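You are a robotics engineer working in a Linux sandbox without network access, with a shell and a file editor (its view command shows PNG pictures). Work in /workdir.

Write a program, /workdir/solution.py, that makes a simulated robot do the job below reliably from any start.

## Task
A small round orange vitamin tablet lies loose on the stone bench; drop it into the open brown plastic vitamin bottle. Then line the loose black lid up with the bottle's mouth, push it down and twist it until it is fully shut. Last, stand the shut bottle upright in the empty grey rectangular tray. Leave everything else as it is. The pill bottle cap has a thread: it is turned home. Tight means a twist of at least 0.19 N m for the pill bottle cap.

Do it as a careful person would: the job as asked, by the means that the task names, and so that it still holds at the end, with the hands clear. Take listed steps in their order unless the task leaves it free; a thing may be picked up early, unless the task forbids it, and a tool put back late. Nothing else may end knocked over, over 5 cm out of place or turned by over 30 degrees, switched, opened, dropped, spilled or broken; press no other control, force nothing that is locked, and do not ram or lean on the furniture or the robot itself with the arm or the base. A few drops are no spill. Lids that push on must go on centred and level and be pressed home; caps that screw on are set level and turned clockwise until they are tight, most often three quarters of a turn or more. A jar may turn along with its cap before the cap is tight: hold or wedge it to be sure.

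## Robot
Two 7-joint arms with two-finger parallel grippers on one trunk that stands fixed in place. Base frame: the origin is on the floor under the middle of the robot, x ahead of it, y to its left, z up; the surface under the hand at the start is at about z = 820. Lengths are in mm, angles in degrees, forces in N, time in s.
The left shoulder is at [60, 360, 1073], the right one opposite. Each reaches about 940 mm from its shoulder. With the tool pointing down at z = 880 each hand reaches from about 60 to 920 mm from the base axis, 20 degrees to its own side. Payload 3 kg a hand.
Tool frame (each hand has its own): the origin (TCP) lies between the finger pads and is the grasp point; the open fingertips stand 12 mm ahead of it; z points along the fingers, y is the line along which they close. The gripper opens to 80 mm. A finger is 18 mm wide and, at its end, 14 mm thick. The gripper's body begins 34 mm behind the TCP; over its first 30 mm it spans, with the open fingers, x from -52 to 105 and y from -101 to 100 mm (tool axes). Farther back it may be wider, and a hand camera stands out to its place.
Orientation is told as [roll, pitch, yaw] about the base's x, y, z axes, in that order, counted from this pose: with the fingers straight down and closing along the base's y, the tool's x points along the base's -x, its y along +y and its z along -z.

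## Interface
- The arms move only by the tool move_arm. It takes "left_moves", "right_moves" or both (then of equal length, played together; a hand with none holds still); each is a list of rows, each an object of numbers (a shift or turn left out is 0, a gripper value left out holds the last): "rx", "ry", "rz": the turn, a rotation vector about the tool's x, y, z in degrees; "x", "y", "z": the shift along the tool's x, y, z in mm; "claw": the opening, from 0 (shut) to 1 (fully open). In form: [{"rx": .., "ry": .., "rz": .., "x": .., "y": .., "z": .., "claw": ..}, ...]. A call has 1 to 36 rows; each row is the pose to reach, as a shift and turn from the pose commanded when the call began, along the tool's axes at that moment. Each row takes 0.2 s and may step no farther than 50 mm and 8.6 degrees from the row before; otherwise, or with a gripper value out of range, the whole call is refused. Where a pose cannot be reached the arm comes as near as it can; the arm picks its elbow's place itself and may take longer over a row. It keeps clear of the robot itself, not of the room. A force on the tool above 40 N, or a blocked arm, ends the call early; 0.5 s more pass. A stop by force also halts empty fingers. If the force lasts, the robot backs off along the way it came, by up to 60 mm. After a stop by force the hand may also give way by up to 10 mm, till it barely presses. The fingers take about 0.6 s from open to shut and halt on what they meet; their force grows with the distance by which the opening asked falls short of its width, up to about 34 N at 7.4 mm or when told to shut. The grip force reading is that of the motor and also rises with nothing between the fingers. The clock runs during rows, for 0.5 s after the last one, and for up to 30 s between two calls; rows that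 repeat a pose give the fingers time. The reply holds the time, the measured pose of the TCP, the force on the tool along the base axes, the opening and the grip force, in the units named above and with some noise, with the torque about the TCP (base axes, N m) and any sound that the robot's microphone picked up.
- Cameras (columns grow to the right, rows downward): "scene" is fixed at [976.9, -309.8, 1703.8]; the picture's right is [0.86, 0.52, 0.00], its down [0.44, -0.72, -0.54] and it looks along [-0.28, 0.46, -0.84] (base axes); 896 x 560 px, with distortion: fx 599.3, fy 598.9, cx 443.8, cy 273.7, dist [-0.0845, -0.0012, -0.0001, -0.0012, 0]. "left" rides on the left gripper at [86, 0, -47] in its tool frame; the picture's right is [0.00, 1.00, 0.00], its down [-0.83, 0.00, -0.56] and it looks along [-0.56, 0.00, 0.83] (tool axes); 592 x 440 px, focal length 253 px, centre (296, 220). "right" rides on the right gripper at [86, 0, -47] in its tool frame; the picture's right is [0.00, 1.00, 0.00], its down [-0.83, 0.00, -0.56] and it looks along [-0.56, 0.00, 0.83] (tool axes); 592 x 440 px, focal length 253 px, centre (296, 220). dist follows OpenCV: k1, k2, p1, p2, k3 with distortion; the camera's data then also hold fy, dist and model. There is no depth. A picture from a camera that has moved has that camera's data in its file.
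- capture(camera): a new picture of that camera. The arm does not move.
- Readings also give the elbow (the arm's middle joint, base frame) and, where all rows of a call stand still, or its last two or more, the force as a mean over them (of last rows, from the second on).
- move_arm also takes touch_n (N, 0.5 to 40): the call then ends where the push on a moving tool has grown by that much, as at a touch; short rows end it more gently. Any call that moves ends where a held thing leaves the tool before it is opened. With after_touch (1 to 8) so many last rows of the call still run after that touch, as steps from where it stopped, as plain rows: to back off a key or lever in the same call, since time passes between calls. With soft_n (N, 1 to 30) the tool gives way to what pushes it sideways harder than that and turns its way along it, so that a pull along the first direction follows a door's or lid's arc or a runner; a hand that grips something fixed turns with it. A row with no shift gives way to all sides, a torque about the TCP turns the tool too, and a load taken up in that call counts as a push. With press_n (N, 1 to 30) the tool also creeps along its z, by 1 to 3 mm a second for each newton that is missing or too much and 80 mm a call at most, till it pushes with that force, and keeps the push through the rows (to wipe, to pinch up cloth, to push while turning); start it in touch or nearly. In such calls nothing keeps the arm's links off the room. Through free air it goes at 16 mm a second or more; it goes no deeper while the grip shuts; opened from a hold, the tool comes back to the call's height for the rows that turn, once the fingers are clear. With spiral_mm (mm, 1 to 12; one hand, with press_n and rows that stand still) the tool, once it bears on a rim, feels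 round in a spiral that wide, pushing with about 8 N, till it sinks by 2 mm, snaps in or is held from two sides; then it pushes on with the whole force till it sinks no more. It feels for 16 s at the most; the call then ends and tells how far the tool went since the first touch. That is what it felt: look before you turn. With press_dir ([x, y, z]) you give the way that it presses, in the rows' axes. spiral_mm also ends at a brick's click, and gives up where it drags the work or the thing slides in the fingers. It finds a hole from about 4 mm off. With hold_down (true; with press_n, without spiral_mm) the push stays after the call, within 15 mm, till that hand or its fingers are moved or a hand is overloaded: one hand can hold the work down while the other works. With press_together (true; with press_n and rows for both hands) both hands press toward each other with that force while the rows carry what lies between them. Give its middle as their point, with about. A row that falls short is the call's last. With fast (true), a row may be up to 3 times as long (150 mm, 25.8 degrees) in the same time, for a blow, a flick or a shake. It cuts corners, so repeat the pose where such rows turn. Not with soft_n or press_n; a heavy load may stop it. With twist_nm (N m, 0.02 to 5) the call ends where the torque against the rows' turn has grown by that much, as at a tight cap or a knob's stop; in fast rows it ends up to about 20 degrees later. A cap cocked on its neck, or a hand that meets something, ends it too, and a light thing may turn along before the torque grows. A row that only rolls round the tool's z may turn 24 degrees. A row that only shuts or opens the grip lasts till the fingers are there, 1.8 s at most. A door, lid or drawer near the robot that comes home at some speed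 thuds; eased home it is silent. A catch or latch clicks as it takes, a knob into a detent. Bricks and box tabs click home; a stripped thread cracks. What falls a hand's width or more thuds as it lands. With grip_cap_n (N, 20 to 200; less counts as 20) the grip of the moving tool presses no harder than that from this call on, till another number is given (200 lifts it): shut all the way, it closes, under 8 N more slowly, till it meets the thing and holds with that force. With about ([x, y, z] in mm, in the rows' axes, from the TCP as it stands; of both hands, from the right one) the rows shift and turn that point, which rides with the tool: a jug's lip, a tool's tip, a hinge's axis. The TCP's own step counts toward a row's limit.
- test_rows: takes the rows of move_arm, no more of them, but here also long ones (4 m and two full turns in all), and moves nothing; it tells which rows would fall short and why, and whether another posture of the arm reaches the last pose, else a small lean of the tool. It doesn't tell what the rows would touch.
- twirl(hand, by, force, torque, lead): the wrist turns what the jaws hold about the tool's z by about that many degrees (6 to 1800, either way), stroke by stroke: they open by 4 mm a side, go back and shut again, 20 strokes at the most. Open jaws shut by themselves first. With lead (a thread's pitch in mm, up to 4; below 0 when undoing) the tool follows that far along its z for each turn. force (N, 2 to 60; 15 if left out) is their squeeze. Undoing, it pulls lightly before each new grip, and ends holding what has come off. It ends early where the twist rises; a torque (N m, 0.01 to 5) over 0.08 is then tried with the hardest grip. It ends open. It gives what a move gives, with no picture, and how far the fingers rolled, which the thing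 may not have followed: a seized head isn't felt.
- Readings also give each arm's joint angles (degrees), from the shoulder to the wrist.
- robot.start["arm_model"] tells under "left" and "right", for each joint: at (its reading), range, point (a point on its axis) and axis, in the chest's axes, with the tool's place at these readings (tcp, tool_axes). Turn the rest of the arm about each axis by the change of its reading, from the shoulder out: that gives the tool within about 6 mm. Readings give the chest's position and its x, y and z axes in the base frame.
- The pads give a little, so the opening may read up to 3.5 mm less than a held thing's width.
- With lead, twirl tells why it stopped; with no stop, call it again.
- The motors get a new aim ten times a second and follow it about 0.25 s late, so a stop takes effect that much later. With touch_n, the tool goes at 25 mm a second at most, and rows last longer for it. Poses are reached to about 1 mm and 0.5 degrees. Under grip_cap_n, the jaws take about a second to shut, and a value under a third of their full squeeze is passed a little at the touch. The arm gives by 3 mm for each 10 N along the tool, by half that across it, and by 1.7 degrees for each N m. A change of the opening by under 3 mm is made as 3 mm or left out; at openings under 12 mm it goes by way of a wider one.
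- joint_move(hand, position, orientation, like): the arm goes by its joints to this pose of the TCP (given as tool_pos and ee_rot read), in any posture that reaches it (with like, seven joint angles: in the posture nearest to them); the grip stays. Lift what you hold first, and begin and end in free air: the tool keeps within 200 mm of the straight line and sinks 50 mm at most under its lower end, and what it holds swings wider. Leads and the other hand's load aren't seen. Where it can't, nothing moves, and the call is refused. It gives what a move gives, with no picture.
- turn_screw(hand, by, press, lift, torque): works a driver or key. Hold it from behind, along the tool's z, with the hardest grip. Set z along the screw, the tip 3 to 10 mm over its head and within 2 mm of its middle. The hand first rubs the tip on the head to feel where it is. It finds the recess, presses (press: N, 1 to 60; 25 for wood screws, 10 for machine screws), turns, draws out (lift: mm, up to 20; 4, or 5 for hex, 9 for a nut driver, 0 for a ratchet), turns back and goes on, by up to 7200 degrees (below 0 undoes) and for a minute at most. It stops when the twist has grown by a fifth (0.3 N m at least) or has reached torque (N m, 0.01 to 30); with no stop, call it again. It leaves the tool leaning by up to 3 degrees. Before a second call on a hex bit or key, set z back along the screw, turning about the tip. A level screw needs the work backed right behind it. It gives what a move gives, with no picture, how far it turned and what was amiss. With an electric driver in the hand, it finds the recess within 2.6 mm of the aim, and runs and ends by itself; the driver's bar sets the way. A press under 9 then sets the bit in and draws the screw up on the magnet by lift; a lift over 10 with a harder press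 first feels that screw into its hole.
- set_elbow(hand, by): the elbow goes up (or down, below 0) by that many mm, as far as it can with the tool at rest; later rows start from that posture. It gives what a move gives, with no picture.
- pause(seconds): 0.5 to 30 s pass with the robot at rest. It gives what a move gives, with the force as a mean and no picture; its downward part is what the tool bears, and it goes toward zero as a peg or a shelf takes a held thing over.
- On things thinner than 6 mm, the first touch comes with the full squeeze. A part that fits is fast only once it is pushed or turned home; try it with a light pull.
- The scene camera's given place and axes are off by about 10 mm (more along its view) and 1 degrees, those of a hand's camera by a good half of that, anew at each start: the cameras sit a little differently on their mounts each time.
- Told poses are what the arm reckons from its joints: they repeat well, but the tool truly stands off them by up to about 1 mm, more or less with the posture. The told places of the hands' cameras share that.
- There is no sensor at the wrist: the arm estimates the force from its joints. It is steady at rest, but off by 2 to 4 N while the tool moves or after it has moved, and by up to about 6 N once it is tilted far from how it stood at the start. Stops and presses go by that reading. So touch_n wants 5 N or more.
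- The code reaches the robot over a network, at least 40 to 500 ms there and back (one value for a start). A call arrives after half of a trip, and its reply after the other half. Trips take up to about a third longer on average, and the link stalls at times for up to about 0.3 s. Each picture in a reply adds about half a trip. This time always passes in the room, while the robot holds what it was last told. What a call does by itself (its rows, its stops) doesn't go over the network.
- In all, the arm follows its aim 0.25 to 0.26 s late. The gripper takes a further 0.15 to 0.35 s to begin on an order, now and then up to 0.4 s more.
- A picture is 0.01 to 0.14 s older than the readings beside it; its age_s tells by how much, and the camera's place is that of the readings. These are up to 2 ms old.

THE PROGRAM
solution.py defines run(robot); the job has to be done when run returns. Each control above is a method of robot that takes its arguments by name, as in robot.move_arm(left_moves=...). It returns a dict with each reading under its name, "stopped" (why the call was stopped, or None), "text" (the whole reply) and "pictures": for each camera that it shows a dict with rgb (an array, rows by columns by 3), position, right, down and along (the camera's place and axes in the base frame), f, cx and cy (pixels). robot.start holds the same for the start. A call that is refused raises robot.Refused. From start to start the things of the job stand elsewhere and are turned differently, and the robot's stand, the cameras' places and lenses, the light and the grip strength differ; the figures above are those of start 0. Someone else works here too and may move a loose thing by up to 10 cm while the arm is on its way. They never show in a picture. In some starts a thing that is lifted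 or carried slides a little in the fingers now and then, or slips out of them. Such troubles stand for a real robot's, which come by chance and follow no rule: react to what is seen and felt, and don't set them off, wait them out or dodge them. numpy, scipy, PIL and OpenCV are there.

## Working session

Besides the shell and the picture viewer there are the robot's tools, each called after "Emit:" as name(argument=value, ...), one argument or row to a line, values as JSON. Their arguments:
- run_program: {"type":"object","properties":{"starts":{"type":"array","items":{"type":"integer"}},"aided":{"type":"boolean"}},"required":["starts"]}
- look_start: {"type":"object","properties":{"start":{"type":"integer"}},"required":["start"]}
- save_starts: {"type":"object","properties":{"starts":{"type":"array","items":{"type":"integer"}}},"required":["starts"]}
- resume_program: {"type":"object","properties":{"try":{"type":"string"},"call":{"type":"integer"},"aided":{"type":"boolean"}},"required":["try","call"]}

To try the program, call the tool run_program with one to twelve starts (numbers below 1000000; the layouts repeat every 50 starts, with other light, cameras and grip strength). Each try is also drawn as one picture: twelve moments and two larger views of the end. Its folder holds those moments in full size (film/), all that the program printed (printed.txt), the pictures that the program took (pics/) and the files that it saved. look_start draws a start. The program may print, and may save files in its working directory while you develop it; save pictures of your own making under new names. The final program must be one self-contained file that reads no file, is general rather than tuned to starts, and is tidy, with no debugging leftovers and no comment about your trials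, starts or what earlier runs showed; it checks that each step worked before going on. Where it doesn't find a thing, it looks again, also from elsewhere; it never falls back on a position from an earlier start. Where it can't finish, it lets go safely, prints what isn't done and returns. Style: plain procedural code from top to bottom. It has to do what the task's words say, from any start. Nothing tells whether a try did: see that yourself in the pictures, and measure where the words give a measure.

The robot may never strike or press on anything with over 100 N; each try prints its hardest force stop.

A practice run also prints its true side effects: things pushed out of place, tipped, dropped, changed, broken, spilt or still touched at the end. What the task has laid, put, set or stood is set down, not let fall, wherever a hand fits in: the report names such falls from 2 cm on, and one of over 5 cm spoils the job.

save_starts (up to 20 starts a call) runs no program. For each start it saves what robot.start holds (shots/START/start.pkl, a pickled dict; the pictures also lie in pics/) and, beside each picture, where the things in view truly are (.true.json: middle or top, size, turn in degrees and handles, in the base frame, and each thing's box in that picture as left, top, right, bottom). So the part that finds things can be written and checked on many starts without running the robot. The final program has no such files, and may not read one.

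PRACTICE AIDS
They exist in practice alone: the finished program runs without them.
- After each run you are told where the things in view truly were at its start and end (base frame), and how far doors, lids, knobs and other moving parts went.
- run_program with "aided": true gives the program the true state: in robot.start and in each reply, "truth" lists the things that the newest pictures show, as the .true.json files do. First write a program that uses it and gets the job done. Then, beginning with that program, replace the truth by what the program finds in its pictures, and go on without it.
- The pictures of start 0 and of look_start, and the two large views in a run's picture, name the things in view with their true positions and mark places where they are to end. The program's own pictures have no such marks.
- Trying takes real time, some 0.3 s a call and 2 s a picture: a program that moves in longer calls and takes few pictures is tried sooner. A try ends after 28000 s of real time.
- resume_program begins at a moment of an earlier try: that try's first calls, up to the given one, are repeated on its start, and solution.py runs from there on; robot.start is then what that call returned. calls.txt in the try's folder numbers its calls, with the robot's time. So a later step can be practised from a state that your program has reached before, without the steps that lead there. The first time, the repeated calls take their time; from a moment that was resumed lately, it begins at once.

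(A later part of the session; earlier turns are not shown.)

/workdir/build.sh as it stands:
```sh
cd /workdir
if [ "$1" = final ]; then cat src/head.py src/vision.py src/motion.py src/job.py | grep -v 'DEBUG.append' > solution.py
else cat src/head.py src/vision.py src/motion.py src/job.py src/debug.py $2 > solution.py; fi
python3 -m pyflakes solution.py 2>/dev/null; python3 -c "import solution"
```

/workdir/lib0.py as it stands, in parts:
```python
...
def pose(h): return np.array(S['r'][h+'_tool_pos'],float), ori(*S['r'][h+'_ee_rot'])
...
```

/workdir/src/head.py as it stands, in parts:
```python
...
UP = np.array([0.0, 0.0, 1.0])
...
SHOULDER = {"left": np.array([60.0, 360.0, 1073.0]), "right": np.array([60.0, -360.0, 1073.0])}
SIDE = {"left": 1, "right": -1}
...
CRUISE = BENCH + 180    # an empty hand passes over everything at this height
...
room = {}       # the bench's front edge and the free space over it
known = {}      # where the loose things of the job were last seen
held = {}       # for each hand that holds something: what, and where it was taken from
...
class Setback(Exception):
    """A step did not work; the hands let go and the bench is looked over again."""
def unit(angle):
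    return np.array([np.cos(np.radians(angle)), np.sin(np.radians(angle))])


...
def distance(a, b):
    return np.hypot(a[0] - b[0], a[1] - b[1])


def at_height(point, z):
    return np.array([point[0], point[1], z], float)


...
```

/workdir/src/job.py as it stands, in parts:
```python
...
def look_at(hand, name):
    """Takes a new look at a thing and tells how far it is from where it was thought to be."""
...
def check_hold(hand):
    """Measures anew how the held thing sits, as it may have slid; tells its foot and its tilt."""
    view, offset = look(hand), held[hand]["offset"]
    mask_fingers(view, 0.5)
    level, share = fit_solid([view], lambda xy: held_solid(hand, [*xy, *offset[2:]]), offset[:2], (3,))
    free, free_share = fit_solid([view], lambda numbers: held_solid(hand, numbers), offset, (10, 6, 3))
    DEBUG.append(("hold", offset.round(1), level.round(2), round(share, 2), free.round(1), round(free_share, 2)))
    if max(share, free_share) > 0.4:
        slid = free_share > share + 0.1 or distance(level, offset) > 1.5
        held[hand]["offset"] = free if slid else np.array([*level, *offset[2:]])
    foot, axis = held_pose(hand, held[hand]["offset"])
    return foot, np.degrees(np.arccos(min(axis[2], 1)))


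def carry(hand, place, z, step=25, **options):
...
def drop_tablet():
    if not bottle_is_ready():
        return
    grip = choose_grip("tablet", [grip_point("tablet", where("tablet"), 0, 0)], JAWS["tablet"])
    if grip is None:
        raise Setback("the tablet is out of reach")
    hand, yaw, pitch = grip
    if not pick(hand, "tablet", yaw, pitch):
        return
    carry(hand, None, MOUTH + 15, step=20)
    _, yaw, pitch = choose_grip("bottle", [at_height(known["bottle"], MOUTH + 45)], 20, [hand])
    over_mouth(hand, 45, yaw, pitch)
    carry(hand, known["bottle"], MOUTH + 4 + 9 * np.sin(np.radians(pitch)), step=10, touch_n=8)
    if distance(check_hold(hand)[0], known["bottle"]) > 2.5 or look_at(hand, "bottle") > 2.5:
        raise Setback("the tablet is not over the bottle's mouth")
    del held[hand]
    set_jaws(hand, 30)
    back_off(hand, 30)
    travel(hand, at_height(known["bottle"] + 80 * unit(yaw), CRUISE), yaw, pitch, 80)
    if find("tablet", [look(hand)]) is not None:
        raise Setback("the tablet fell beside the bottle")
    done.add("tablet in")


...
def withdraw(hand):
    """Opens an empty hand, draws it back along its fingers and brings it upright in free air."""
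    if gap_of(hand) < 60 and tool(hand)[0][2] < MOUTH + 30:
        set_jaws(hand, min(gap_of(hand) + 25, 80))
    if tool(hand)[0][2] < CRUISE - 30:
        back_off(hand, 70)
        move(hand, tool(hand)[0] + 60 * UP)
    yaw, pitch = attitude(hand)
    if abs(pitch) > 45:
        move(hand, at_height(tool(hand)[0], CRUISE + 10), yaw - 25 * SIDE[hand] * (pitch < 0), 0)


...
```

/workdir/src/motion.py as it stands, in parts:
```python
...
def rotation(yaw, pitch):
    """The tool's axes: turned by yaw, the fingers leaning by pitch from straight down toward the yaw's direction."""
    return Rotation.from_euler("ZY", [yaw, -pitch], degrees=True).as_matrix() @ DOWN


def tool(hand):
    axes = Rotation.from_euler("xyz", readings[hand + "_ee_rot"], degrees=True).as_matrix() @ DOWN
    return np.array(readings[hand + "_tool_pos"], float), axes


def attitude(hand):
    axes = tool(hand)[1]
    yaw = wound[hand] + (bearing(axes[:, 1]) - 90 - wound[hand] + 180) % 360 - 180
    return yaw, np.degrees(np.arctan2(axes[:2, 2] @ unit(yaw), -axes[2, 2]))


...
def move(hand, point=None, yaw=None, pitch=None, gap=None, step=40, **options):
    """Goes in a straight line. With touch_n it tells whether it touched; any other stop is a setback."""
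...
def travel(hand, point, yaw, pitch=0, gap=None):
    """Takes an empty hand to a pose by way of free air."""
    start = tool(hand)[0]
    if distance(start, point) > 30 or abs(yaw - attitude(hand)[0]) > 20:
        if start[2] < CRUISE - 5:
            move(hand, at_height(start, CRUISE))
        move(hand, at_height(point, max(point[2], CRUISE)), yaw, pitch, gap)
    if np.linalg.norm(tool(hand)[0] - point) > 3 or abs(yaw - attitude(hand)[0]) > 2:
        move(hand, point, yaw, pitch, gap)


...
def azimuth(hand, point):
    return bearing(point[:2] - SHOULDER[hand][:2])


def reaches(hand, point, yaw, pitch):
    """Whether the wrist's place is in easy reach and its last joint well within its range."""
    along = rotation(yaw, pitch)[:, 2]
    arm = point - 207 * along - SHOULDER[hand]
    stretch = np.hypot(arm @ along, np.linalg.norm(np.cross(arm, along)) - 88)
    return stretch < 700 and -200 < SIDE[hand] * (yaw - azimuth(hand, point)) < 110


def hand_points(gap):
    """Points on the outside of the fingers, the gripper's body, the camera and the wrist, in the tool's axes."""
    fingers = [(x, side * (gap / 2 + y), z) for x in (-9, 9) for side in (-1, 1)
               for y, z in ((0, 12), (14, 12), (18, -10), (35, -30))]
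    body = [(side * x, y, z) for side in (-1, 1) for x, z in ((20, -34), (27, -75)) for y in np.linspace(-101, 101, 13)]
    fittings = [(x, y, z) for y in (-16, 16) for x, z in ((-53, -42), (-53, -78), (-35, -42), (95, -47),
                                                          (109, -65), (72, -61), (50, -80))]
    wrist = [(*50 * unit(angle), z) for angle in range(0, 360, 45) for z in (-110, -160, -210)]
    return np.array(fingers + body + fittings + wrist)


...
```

Emit:
run_program(
  starts=[63,50],
)

```text
start 63: the program ran to its end; ended at 323 s after 193 calls; force stops 0; side effects: none; picture: runs/010_start63/film.png
truly, at the start (base frame, mm): chewable tablet middle [797.0, -395.0, 823.0], turned -118.0 degrees; pill bottle middle [648.0, -110.0, 860.0], turned 120.0 degrees; unit2 drawer3 in tray top [651.0, 331.0, 824.0], turned 124.0 degrees; pill bottle cap middle [680.0, 30.0, 828.0], turned 90.0 degrees
truly, at the end (base frame, mm): chewable tablet middle [870.0, -362.0, 829.0], turned 100.0 degrees; pill bottle middle [648.0, -110.0, 860.0], turned 120.0 degrees; unit2 drawer3 in tray top [651.0, 331.0, 824.0], turned 124.0 degrees; drawer tray middle [651.0, 331.0, 837.0], turned 124.0 degrees
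truly, parts that move: face care drawer slides from 0 (shut) to 390 (open) mm: 0 at the start, 0 to 0 on the way, 0 at the end; cosmetics fridge door turns from 0 (shut) to 110 (open) degrees: 0 at the start, 0 to 0 on the way, 0 at the end; hand care drawer slides from 0 (shut) to 390 (open) mm: 0 at the start, 0 to 0 on the way, 0 at the end; steamer switch turns from -10 (shut) to 10 (open) degrees: -10 at the start, -10 to -10 on the way, -10 at the end; lipstick drawer slides from 0 (shut) to 390 (open) mm: 0 at the start, 0 to 0 on the way, 0 at the end; ultrasonic start button slides from 0 (shut) to 3 (open) mm: -0 at the start, -0 to -0 on the way, -0 at the end; wax heat dial turns from 0 (shut) to 160 (open) degrees: 0 at the start, 0 to 0 on the way, 0 at the end
solution.py:644: RuntimeWarning: overflow encountered in multiply
  room["free"] = np.array([4 * cv2.distanceTransform((heights <= max(level, 20)).astype(np.uint8), cv2.DIST_L2, 3)
64 Setback: the tablet is not over the bottle's mouth
75 While putting it back: the tablet did not come to rest at the height of the bench
140 Setback: the tablet is not over the bottle's mouth
151 While putting it back: the tablet did not come to rest at the height of the bench
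155 While drawing back: the right hand fell short of where it was sent
156 Setback: the right hand fell short of where it was sent
157 While drawing back: the right hand fell short of where it was sent
223 Setback: the tablet is not over the bottle's mouth
238 While putting it back: the tablet did not come to rest at the height of the bench
243 While drawing back: the right hand fell short of where it was sent
243 Setback: the right hand fell short of where it was sent
245 While drawing back: the right hand fell short of where it was sent
245 Setback: the right hand fell short of where it was sent
306 Setback: the tablet is not over the bottle's mouth
311 While putting it back: the right hand fell short of where it was sent
314 While drawing back: the right hand fell short of where it was sent
315 Setback: the right hand fell short of where it was sent
316 While drawing back: the right hand fell short of where it was sent
317 Setback: the right hand fell short of where it was sent
323 Not done: tablet in, cap on, cap tight, in tray

start 50: the program ran to its end; ended at 278 s after 161 calls; force stops 0; side effects: none; picture: runs/010_start50/film.png
truly, at the start (base frame, mm): chewable tablet middle [752.0, -198.0, 823.0], turned 65.0 degrees; pill bottle middle [842.0, 38.0, 860.0], turned 172.0 degrees; unit2 drawer3 in tray top [769.0, 433.0, 824.0], turned 35.0 degrees; drawer tray middle [769.0, 433.0, 837.0], turned 35.0 degrees; pill bottle cap middle [730.0, 80.0, 828.0], turned 90.0 degrees
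truly, at the end (base frame, mm): chewable tablet middle [829.0, -126.0, 823.0], turned 100.0 degrees; pill bottle middle [739.0, -19.0, 860.0], turned 172.0 degrees; unit2 drawer3 in tray top [769.0, 433.0, 824.0], turned 35.0 degrees; face cloth middle [988.0, -178.0, 823.0], its own corners [[1094.0, -274.0, 823.0], [1086.0, -77.0, 823.0], [887.0, -84.0, 823.0], [896.0, -282.0, 823.0]], 100% lying open; serum bottle dropper middle [960.0, -360.0, 893.0], turned -100.0 degrees; pill bottle cap middle [730.0, 80.0, 828.0], turned 90.0 degrees; serum bottle middle [960.0, -360.0, 852.0], turned -100.0 degrees; wax pot middle [960.0, 100.0, 856.0], turned -90.0 degrees; steamer switch middle [1156.0, -160.0, 865.0], turned to -10.0 degrees (shut -10.0, open 10.0); hand care drawer middle [799.0, 40.0, 664.0], slid to 0.0 (shut 0.0, open 390.0); drawer tray middle [769.0, 433.0, 837.0], turned 35.0 degrees; wax heat dial middle [1117.0, 80.0, 860.0], turned to 0.0 degrees (shut 0.0, open 160.0); wax spatula middle [960.0, 190.0, 821.0], turned 93.0 degrees; facial steamer middle [1220.0, -179.0, 944.0], turned -90.0 degrees
truly, parts that move: face care drawer slides from 0 (shut) to 390 (open) mm: 0 at the start, 0 to 0 on the way, 0 at the end; cosmetics fridge door turns from 0 (shut) to 110 (open) degrees: 0 at the start, 0 to 0 on the way, 0 at the end; lipstick drawer slides from 0 (shut) to 390 (open) mm: 0 at the start, 0 to 0 on the way, 0 at the end; hand care drawer slides from 0 (shut) to 390 (open) mm: 0 at the start, 0 to 0 on the way, 0 at the end; wax heat dial turns from 0 (shut) to 160 (open) degrees: 0 at the start, 0 to 0 on the way, 0 at the end; wax warmer lid turns from 0 (shut) to 105 (open) degrees: -0 at the start, -0 to -0 on the way, -0 at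 the end; steamer switch turns from -10 (shut) to 10 (open) degrees: -10 at the start, -10 to -10 on the way, -10 at the end; foot care drawer slides from 0 (shut) to 390 (open) mm: 0 at the start, 0 to 0 on the way, 0 at the end
solution.py:644: RuntimeWarning: overflow encountered in multiply
  room["free"] = np.array([4 * cv2.distanceTransform((heights <= max(level, 20)).astype(np.uint8), cv2.DIST_L2, 3)
93 Setback: the tablet is not over the bottle's mouth
104 While putting it back: the tablet did not come to rest at the height of the bench
174 Setback: the tablet is not over the bottle's mouth
185 While putting it back: the tablet did not come to rest at the height of the bench
254 Setback: the tablet is not over the bottle's mouth
258 While putting it back: the right hand fell short of where it was sent
261 While drawing back: the right hand fell short of where it was sent
262 Setback: the right hand fell short of where it was sent
264 While drawing back: the right hand fell short of where it was sent
265 Setback: the right hand fell short of where it was sent
268 While drawing back: the right hand fell short of where it was sent
269 Setback: the right hand fell short of where it was sent
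270 While drawing back: the right hand fell short of where it was sent
271 Setback: the right hand fell short of where it was sent
272 While drawing back: the right hand fell short of where it was sent
273 Setback: the right hand fell short of where it was sent
274 While drawing back: the right hand fell short of where it was sent
275 Setback: the right hand fell short of where it was sent
276 While drawing back: the right hand fell short of where it was sent
277 While drawing back: the right hand fell short of where it was sent
277 Not done: tablet in, cap on, cap tight, in tray
```

```bash
cd /workdir && sed -n 1,200p runs/010_start63/out.txt | cut -c1-190 | awk '/home_in/{f=1} f' | head -48; head -5 runs/010_start63/calls.txt | cut -c1-200; python3 - <<'E'
import pickle,cv2,numpy as np
D=pickle.load(open('runs/010_start63/log.pkl','rb'))
cv2.imwrite('v/a.png',np.hstack([D['views'][i]['pic']['rgb'][60:,100:500,::-1] for i in (11,12,14,15)]))
E
```

```text
 23   41.9 home_in/park/travel l [480.9, 381.0, 1119.7] [-0.  0.] F[-1.1, 0.1, 0.8] w79.9 g0.1 q[ 10 -25 -12 136  -5  68   2] 
 24   44.7 pick/home_in/travel r [796.8, -396.6, 999.7] [-3. -0.] F[1.0, 0.2, -0.5] w37.8 g0.1 q[-1 39 -3 72  2 69 -1] 
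 25   46.0 pick/home_in/travel r [797.1, -395.2, 922.8] [-3.  0.] F[0.7, -0.4, -0.8] w37.8 g0.2 q[-1 43 -2 77  2 60 -1] 
 26 view 10 right
            tablet [ 798.  -394.5] 1.0 0.84 1
            tablet [ 798.  -394.5] 1.0 0.84 1
        find tablet in 1 -> [ 798.  -394.5]
 27   47.7 drop_tablet/pick/home_in r [798.3, -395.1, 869.2] [-3.  0.] F[-0.5, -0.9, -1.3] w37.8 g0.1 q[-1 47 -2 78  2 55 -1] 
 28 view 11 right
            tablet [ 797.9 -394.6] 1.0 0.87 1
            tablet [ 797.9 -394.6] 1.0 0.87 1
        find tablet in 1 -> [ 797.9 -394.6]
 29   49.9 _run_code/drop_tablet/pick r [798.1, -394.4, 842.2] [-2. -0.] F[0.0, -0.2, 0.3] w37.8 g0.2 q[-1 50 -2 77  2 54 -1] 
 30   52.3 _run_code/drop_tablet/pick r [798.1, -394.5, 832.1] [-3. -0.] F[-0.2, 0.5, 0.7] w37.8 g0.1 q[-1 51 -2 77  2 53 -1] ["stopped in row 8 (right hand): the force on the tool changed b
 31   53.4 _run_code/drop_tablet/pick r [798.1, -394.5, 832.2] [-3. -0.] F[0.2, 0.6, 0.4] w37.8 g0.2 q[-1 51 -2 77  2 53 -1] 
 32   55.4 pick/grasp/set_jaws r [798.1, -394.7, 833.2] [-3.  0.] F[0.8, 0.8, -0.1] w18.4 g17.4 q[-1 51 -2 77  2 52 -1] 
 33   57.3 _run_code/drop_tablet/carry r [797.9, -394.7, 927.9] [-3.  0.] F[-0.4, 0.8, 0.2] w18.4 g17.4 q[-1 43 -2 76  2 61 -1] 
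 34   60.8 _run_code/drop_tablet/over_mouth r [647.0, -110.2, 944.8] [23. -0.] F[0.0, 0.3, -1.6] w18.4 g17.4 q[ 16  23   8 106  -4  51   2] 
 35 view 12 right
        hold [ 0.2  0.  13.2  0. ] [-0.   0.2] 0.95 [-1.9  0.1 14.6  0.3] 1.0
 36 view 13 right
            bottle [ 648.2 -109.4] 0.79 0.62 1
            bottle [ 648.2 -109.3] 0.79 0.62 1
        find bottle in 1 -> [ 648.2 -109.4]
 37   63.5 _run_code/drop_tablet/carry r [648.6, -110.1, 916.8] [23.  0.] F[-0.2, 0.5, -0.4] w18.4 g17.8 q[ 16  26   7 106  -5  48   3] 
 38 view 14 right
        hold [-0.   0.2 13.2  0. ] [0.7 0.6] 0.43 [35.6  1.5 -2.2 10.1] 0.75
>>> Setback: the tablet is not over the bottle's mouth
 39   64.9 _run_code/free_hands/carry r [648.7, -110.1, 916.9] [23.  0.] F[-0.1, 0.5, -0.4] w18.4 g17.6 q[ 16  26   7 106  -5  48   3] 
 40   68.6 _run_code/free_hands/carry r [829.4, -382.4, 902.1] [23.  0.] F[-0.2, 0.3, -1.1] w18.4 g17.5 q[ -3  52   3  64  -2  64 -24] 
 41   72.5 free_hands/set_down/carry r [831.1, -382.4, 833.0] [23.  0.] F[-0.7, -0.1, -0.9] w18.4 g17.2 q[ -3  58   2  63  -2  59 -24] ["stopped in row 14 (right hand): the force on the tool
 42   73.9 free_hands/set_down/carry r [831.4, -382.4, 832.9] [23.  0.] F[-0.6, 0.3, -0.9] w18.4 g17.3 q[ -3  58   2  63  -2  59 -24] ["stopped in row 4 (right hand): the force on the tool c
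 43   74.9 free_hands/set_down/carry r [831.1, -382.5, 842.4] [23. -0.] F[0.0, 0.2, -0.3] w18.4 g17.1 q[ -3  58   2  63  -2  60 -24] 
>>> While putting it back: the tablet did not come to rest at the height of the bench
 44   76.4 free_hands/withdraw/set_jaws r [831.2, -382.5, 842.5] [23. -0.] F[0.0, 0.1, -0.2] w43.2 g0.0 q[ -3  58   2  63  -2  60 -24] 
 45   78.1 free_hands/withdraw/back_off r [831.2, -381.9, 912.8] [23.  0.] F[-0.2, 1.0, -0.1] w43.2 g0.0 q[ -3  52   2  62  -2  66 -24] 
 46   79.3 _run_code/free_hands/withdraw r [831.0, -382.0, 973.3] [23.  0.] F[1.6, -0.4, -0.1] w43.2 g0.1 q[ -3  49   2  59  -2  72 -24] 
 47   80.4 free_hands/park/travel r [830.8, -382.5, 999.4] [23.  0.] F[0.4, 0.3, -0.1] w43.2 g0.1 q[ -3  48   2  56  -2  76 -24] 
 48   84.0 free_hands/park/travel r [481.1, -379.6, 1120.4] [0. 0.] F[-0.4, -0.9, -1.0] w79.9 g0.1 q[ -4 -24   1 136   1  68  -3] 
 49   85.7 _run_code/sweep/travel l [599.6, 430.3, 1099.2] [ 20. -10.] F[-0.4, -0.5, 0.2] w79.9 g0.1 q[  7   4 -15 107   3  78  10] 
 50 view 15 left
 51   88.5 _run_code/sweep/travel l [700.9, 329.7, 1030.1] [80.  0.] F[-0.5, 0.3, 0.3] w79.9 g0.0 q[ 16  19 -15 100   5  62  80] 
 52 view 16 left
 53   91.8 _run_code/sweep/travel l [689.8, 260.5, 1160.6] [-0.  0.] F[-1.6, -0.7, -0.1] w79.9 g0.1 q[13 14 -4 87  1 79  8] 
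 54 view 17 left
 55   94.9 _run_code/sweep/travel l [699.3, 229.5, 1029.5] [-80.  -0.] F[-0.5, -1.0, -0.8] w79.9 g0.0 q[  7  20   5  97  -2  63 -67] 
 56 view 18 left
 57   98.0 _run_code/sweep/travel l [639.7, 100.3, 1100.9] [-20. -15.] F[0.6, 0.4, 0.6] w79.9 g0.1 q[22 26  2 77  0 93  4] 
1 2.2 s move_arm
2 4.3 s move_arm
3 4.5 s capture
4 7.3 s move_arm
5 7.5 s capture
```

View /workdir/v/a.png

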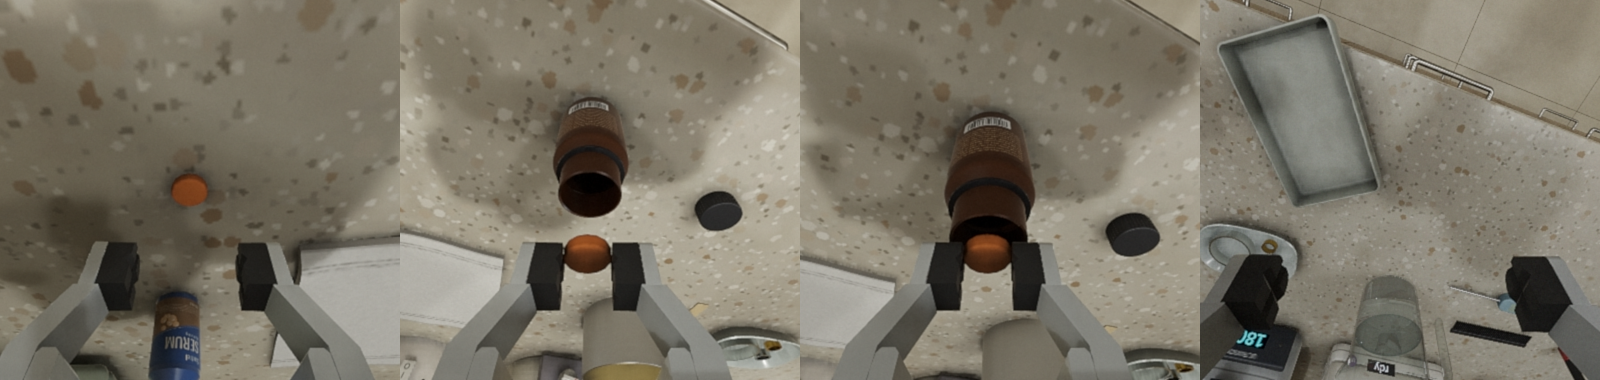

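```bash
cd /workdir && grep -B6 -m1 "fell short" runs/010_start63/out.txt | cut -c1-330; grep -v "^      \|view" runs/010_start50/out.txt | sed -n 13,32p | cut -c1-170;  grep -m3 -o "stopped.*" runs/010_start50/out.txt
```

```text
 88  149.5 free_hands/set_down/carry r [866.3, -370.6, 852.0] [23.  0.] F[0.0, 0.9, -0.9] w18.4 g17.4 q[ -3  73   5  33  -5  74 -22] ["stopped in row 2 (right hand): the force on the tool changed by as much as was asked; the commanded pose now lies on the row's line, as far along as the tool got"]
 89  150.6 free_hands/set_down/carry r [865.3, -370.4, 862.0] [23. -0.] F[0.3, -0.2, -0.7] w18.4 g17.0 q[ -3  71   6  35  -5  74 -22] 
>>> While putting it back: the tablet did not come to rest at the height of the bench
 90  152.1 free_hands/withdraw/set_jaws r [865.3, -370.5, 862.2] [23. -0.] F[0.0, -0.4, -0.7] w43.2 g0.0 q[ -3  71   6  35  -5  74 -22] 
 91  153.9 free_hands/withdraw/back_off r [864.0, -371.4, 931.8] [23. -0.] F[-0.2, -0.7, -1.9] w43.2 g0.0 q[ -2  70   5  28  -5  83 -23] 
 92  154.8 _run_code/free_hands/withdraw r [863.3, -371.9, 940.4] [23.  0.] F[0.1, -1.1, -0.7] w43.2 g0.1 q[ -2  68   4  29  -4  83 -23] ['right hand out of reach, approached as far as the arm can: row 1 (row 1: the arm is stretched; short by 20.0 mm and 0.0 degrees)']
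>>> While drawing back: the right hand fell short of where it was sent
 23   46.0 pick/home_in/travel l [807.1, 55.2, 1000.5] [-26.  20.] F[0.7, 0.3, -1.2] w64.0 g0.0 q[15 42 10 74 -7 45 -1] 
 24   47.2 pick/home_in/travel l [806.9, 55.0, 982.9] [-25.  20.] F[0.0, 0.5, -0.1] w64.0 g0.1 q[15 43  9 75 -7 42  0] 
 26   49.5 shift/pick/home_in l [825.3, 47.5, 932.1] [-26.  20.] F[-0.6, 0.3, 0.4] w64.0 g0.0 q[16 51  9 68 -8 42 -1] 
 28   53.6 bottle_is_ready/shift/pick l [843.2, 37.9, 878.5] [-26.  20.] F[0.0, -0.2, 0.1] w64.0 g0.0 q[18 62  8 57 -8 42 -1] 
 29   55.9 pick/grasp/set_jaws l [843.1, 37.9, 878.5] [-25.  20.] F[0.3, -0.9, 0.3] w41.4 g17.9 q[18 62  8 57 -8 42  0] 
 30   57.1 bottle_is_ready/shift/carry l [843.0, 38.0, 887.2] [-25.  20.] F[0.9, -0.9, -1.2] w41.4 g18.6 q[18 61  8 57 -8 43  0] 
 31   59.1 bottle_is_ready/shift/carry l [739.4, -19.6, 887.1] [-26.  20.] F[0.2, 0.0, -0.1] w41.4 g18.5 q[ 24  45   6  86 -10  30  10] 
 32   61.7 shift/set_down/carry l [740.2, -19.8, 878.4] [-26.  20.] F[-0.4, -0.5, -0.2] w41.4 g18.4 q[ 24  46   6  86 -10  29  10] ["stopped in row 9 (left hand): the for
 33   63.3 set_down/let_go/set_jaws l [740.1, -19.8, 878.4] [-26.  20.] F[-0.4, -0.7, 0.0] w63.6 g0.1 q[ 24  46   6  86 -10  29  10] 
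 34   64.9 set_down/let_go/back_off l [721.3, -10.6, 935.2] [-26.  20.] F[0.4, -1.6, 0.6] w63.6 g0.2 q[ 24  37   7  92 -10  31  10] 
 35   66.3 home_in/park/travel l [721.4, -10.7, 1000.2] [-26.  20.] F[1.1, 0.5, -1.2] w63.6 g0.0 q[23 32  8 90 -8 38  9] 
 36   69.8 home_in/park/travel l [481.0, 380.8, 1118.9] [-0. -0.] F[-0.5, -0.1, 1.0] w79.5 g0.0 q[  4 -24  -6 136  -2  68  -1] 
 37   72.8 pick/home_in/travel r [751.7, -197.4, 999.9] [13.  0.] F[-1.3, 0.5, -1.1] w38.5 g0.1 q[11 33  2 82 -2 65  1] 
 38   74.2 pick/home_in/travel r [751.8, -197.2, 922.7] [14. -0.] F[-1.2, 0.8, -1.0] w38.5 g0.1 q[11 37  2 86 -2 57  1] 
 40   76.3 drop_tablet/pick/home_in r [752.3, -197.2, 868.9] [13. -0.] F[-0.3, 0.7, 0.6] w38.5 g0.1 q[11 42  2 87 -2 51  1] 
 42   79.0 _run_code/drop_tablet/pick r [751.9, -196.7, 842.3] [13.  0.] F[0.0, 1.0, 0.5] w38.5 g0.1 q[12 44  2 87 -2 48  1] 
 43   81.5 _run_code/drop_tablet/pick r [752.5, -196.6, 832.6] [13. -0.] F[-1.0, -0.4, 0.9] w38.5 g0.0 q[12 46  2 87 -2 48  1] ["stopped in row 8 (right hand): the force 
 44   82.7 _run_code/drop_tablet/pick r [752.5, -196.6, 832.6] [13.  0.] F[-1.2, -0.4, 0.9] w38.5 g0.1 q[12 46  2 87 -2 48  1] 
 45   84.9 pick/grasp/set_jaws r [752.6, -196.7, 833.5] [13.  0.] F[-1.6, 0.0, 0.3] w17.4 g17.9 q[12 45  2 87 -2 48  1] 
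 46   87.0 _run_code/drop_tablet/carry r [752.3, -197.3, 928.3] [13.  0.] F[-0.4, -0.8, -0.6] w17.4 g17.5 q[11 37  2 86 -2 57  1] 
stopped in row 9 (left hand): the force on the tool changed by as much as was asked; the commanded pose now lies on the row's line, as far along as the tool got"]
stopped in row 8 (right hand): the force on the tool changed by as much as was asked; the commanded pose now lies on the row's line, as far along as the tool got"]
stopped in row 14 (right hand): the force on the tool changed by as much as was asked; the commanded pose now lies on the row's line, as far along as the tool got"]
```

```bash
cd /workdir && python3 - <<'E'
s=open('src/job.py').read()
s=s.replace('''    if distance(check_hold(hand)[0], known["bottle"]) > 2.5 or look_at(hand, "bottle") > 2.5:
        raise Setback("the tablet is not over the bottle's mouth")
''','''    if look_at(hand, "bottle") > 3:
        raise Setback("the tablet is not over the bottle's mouth")
''')
s=s.replace('''    if max(share, free_share) > 0.4:
        slid = free_share > share + 0.1 or distance(level, offset) > 1.5
        held[hand]["offset"] = free if slid else np.array([*level, *offset[2:]])
''','''    slid = free_share > share + 0.1 or distance(level, offset) > 1.5
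    if slid and free_share > 0.5 and np.abs(free - offset)[:3].max() < 15:
        held[hand]["offset"] = free
    elif share > 0.5:
        held[hand]["offset"] = np.array([*level, *offset[2:]])
''')
s=s.replace('''    room["free"] = np.array([4 * cv2.distanceTransform((heights <= max(level, 20)).astype(np.uint8), cv2.DIST_L2, 3)
                             for level in range(0, 140, 10)]).clip(0, 100)''','''    room["free"] = 4 * np.array([cv2.distanceTransform((heights <= max(level, 20)).astype(np.uint8), cv2.DIST_L2, 3)
                                 for level in range(0, 140, 10)]).clip(0, 100)''')
s=s.replace('''        move(hand, tool(hand)[0] + 60 * UP)
''','''        move(hand, drawn_in(hand, tool(hand)[0] + 60 * UP, *attitude(hand)))
''')
open('src/job.py','w').write(s)
s=open('src/motion.py').read()
s=s.replace('''            move(hand, at_height(start, CRUISE))
        move(hand, at_height(point, max(point[2], CRUISE)), yaw, pitch, gap)''','''            move(hand, drawn_in(hand, at_height(start, CRUISE), *attitude(hand)))
        move(hand, drawn_in(hand, at_height(point, max(point[2], CRUISE)), yaw, pitch), yaw, pitch, gap)''')
a=s.index('def reaches'); b=s.index('def hand_points')
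s=s[:a]+'''def stretch(hand, point, yaw, pitch):
    """How far the wrist's middle is from the shoulder in that pose."""
    along = rotation(yaw, pitch)[:, 2]
    arm = point - 207 * along - SHOULDER[hand]
    return np.hypot(arm @ along, np.linalg.norm(np.cross(arm, along)) - 88)


def reaches(hand, point, yaw, pitch):
    """Whether the wrist's place is in easy reach and its last joint well within its range."""
    return stretch(hand, point, yaw, pitch) < 700 and -200 < SIDE[hand] * (yaw - azimuth(hand, point)) < 110


def drawn_in(hand, point, yaw, pitch):
    """The point, or if that is too far the nearest one toward the shoulder."""
    return point - at_height(unit(azimuth(hand, point)), 0) * max(stretch(hand, point, yaw, pitch) - 705, 0) * 1.1


'''+s[b:]
open('src/motion.py','w').write(s)
E
sh build.sh
```

```text
(no output)
```

Emit:
run_program(
  starts=[63,50],
)

```text
start 63: the program ran to its end; ended at 223 s after 135 calls; force stops 0; side effects: none; picture: runs/011_start63/film.png
truly, at the start (base frame, mm): chewable tablet middle [797.0, -395.0, 823.0], turned -118.0 degrees; pill bottle middle [648.0, -110.0, 860.0], turned 120.0 degrees; unit2 drawer3 in tray top [651.0, 331.0, 824.0], turned 124.0 degrees; pill bottle cap middle [680.0, 30.0, 828.0], turned 90.0 degrees
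truly, at the end (base frame, mm): pill bottle middle [647.0, 331.0, 864.0], turned 105.0 degrees; unit2 drawer3 in tray top [651.0, 331.0, 824.0], turned 124.0 degrees; pill bottle cap middle [647.0, 331.0, 899.0], turned -101.0 degrees; drawer tray middle [651.0, 331.0, 837.0], turned 124.0 degrees; ring middle [888.0, 309.0, 828.0], turned 90.0 degrees; trinket dish middle [910.0, 280.0, 829.0], turned 94.0 degrees; bangle middle [912.0, 252.0, 831.0], turned 90.0 degrees; ring middle [923.0, 319.0, 828.0], turned 90.0 degrees; lipstick drawer middle [749.0, 510.0, 664.0], slid to 0.0 (shut 0.0, open 390.0); wax spatula middle [910.0, 140.0, 821.0], turned 93.0 degrees; measuring jug middle [930.0, 550.0, 892.0], turned 90.0 degrees; silver polish tin lid middle [1025.0, 280.0, 838.0], turned -98.0 degrees; wax pot middle [910.0, 50.0, 856.0], turned -90.0 degrees; silver polish tin middle [1025.0, 280.0, 830.0], turned -98.0 degrees
truly, parts that move: face care drawer slides from 0 (shut) to 390 (open) mm: 0 at the start, 0 to 0 on the way, 0 at the end; cosmetics fridge door turns from 0 (shut) to 110 (open) degrees: 0 at the start, 0 to 0 on the way, 0 at the end; hand care drawer slides from 0 (shut) to 390 (open) mm: 0 at the start, 0 to 0 on the way, 0 at the end; steamer switch turns from -10 (shut) to 10 (open) degrees: -10 at the start, -10 to -10 on the way, -10 at the end; lipstick drawer slides from 0 (shut) to 390 (open) mm: 0 at the start, 0 to 0 on the way, 0 at the end; ultrasonic start button slides from 0 (shut) to 3 (open) mm: -0 at the start, -0 to -0 on the way, -0 at the end; wax heat dial turns from 0 (shut) to 160 (open) degrees: 0 at the start, 0 to 0 on the way, 0 at the end
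Traceback (most recent call last):
  File "solution.py", line 1125, in run
    try: _run(r)
         ~~~~^^^
  File "solution.py", line 1088, in run
    next(step for name, step in steps.items() if name not in done)()
    ~~~~~~~~~~~~~~~~~~~~~~~~~~~~~~~~~~~~~~~~~~~~~~~~~~~~~~~~~~~~~~^^
  File "solution.py", line 1046, in stand_in_tray
    travel(hand, at_height(tool(hand)[0] - 20 * unit(yaw), CRUISE + 30), yaw, pitch, 80)
                           ~~~~~~~~~~~~~~^~~~~~~~~~~~~~~~
ValueError: operands could not be broadcast together with shapes (3,) (2,)

start 50: the program ran to its end; ended at 1014 s after 554 calls; force stops 0; side effects: none; picture: runs/011_start50/film.png
truly, at the start (base frame, mm): chewable tablet middle [752.0, -198.0, 823.0], turned 65.0 degrees; pill bottle middle [842.0, 38.0, 860.0], turned 172.0 degrees; unit2 drawer3 in tray top [769.0, 433.0, 824.0], turned 35.0 degrees; drawer tray middle [769.0, 433.0, 837.0], turned 35.0 degrees; pill bottle cap middle [730.0, 80.0, 828.0], turned 90.0 degrees
truly, at the end (base frame, mm): chewable tablet middle [741.0, -21.0, 827.0], turned 78.0 degrees; pill bottle middle [741.0, -21.0, 860.0], turned 174.0 degrees; unit2 drawer3 in tray top [769.0, 433.0, 824.0], turned 35.0 degrees; drawer tray middle [769.0, 433.0, 837.0], turned 35.0 degrees
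truly, parts that move: face care drawer slides from 0 (shut) to 390 (open) mm: 0 at the start, 0 to 0 on the way, 0 at the end; cosmetics fridge door turns from 0 (shut) to 110 (open) degrees: 0 at the start, 0 to 0 on the way, 0 at the end; lipstick drawer slides from 0 (shut) to 390 (open) mm: 0 at the start, 0 to 0 on the way, 0 at the end; hand care drawer slides from 0 (shut) to 390 (open) mm: 0 at the start, 0 to 0 on the way, 0 at the end; wax heat dial turns from 0 (shut) to 160 (open) degrees: 0 at the start, 0 to 0 on the way, 0 at the end; wax warmer lid turns from 0 (shut) to 105 (open) degrees: -0 at the start, -0 to -0 on the way, -0 at the end; steamer switch turns from -10 (shut) to 10 (open) degrees: -10 at the start, -10 to -10 on the way, -10 at the end; foot care drawer slides from 0 (shut) to 390 (open) mm: 0 at the start, 0 to 0 on the way, 0 at the end
101 Setback: the right hand fell short of where it was sent
214 Setback: the tablet was not found
327 Setback: the tablet was not found
438 Setback: the tablet was not found
553 Setback: the tablet was not found
668 Setback: the tablet was not found
780 Setback: the tablet was not found
894 Setback: the tablet was not found
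1010 Setback: the tablet was not found
1014 Not done: tablet in, cap on, cap tight, in tray
```

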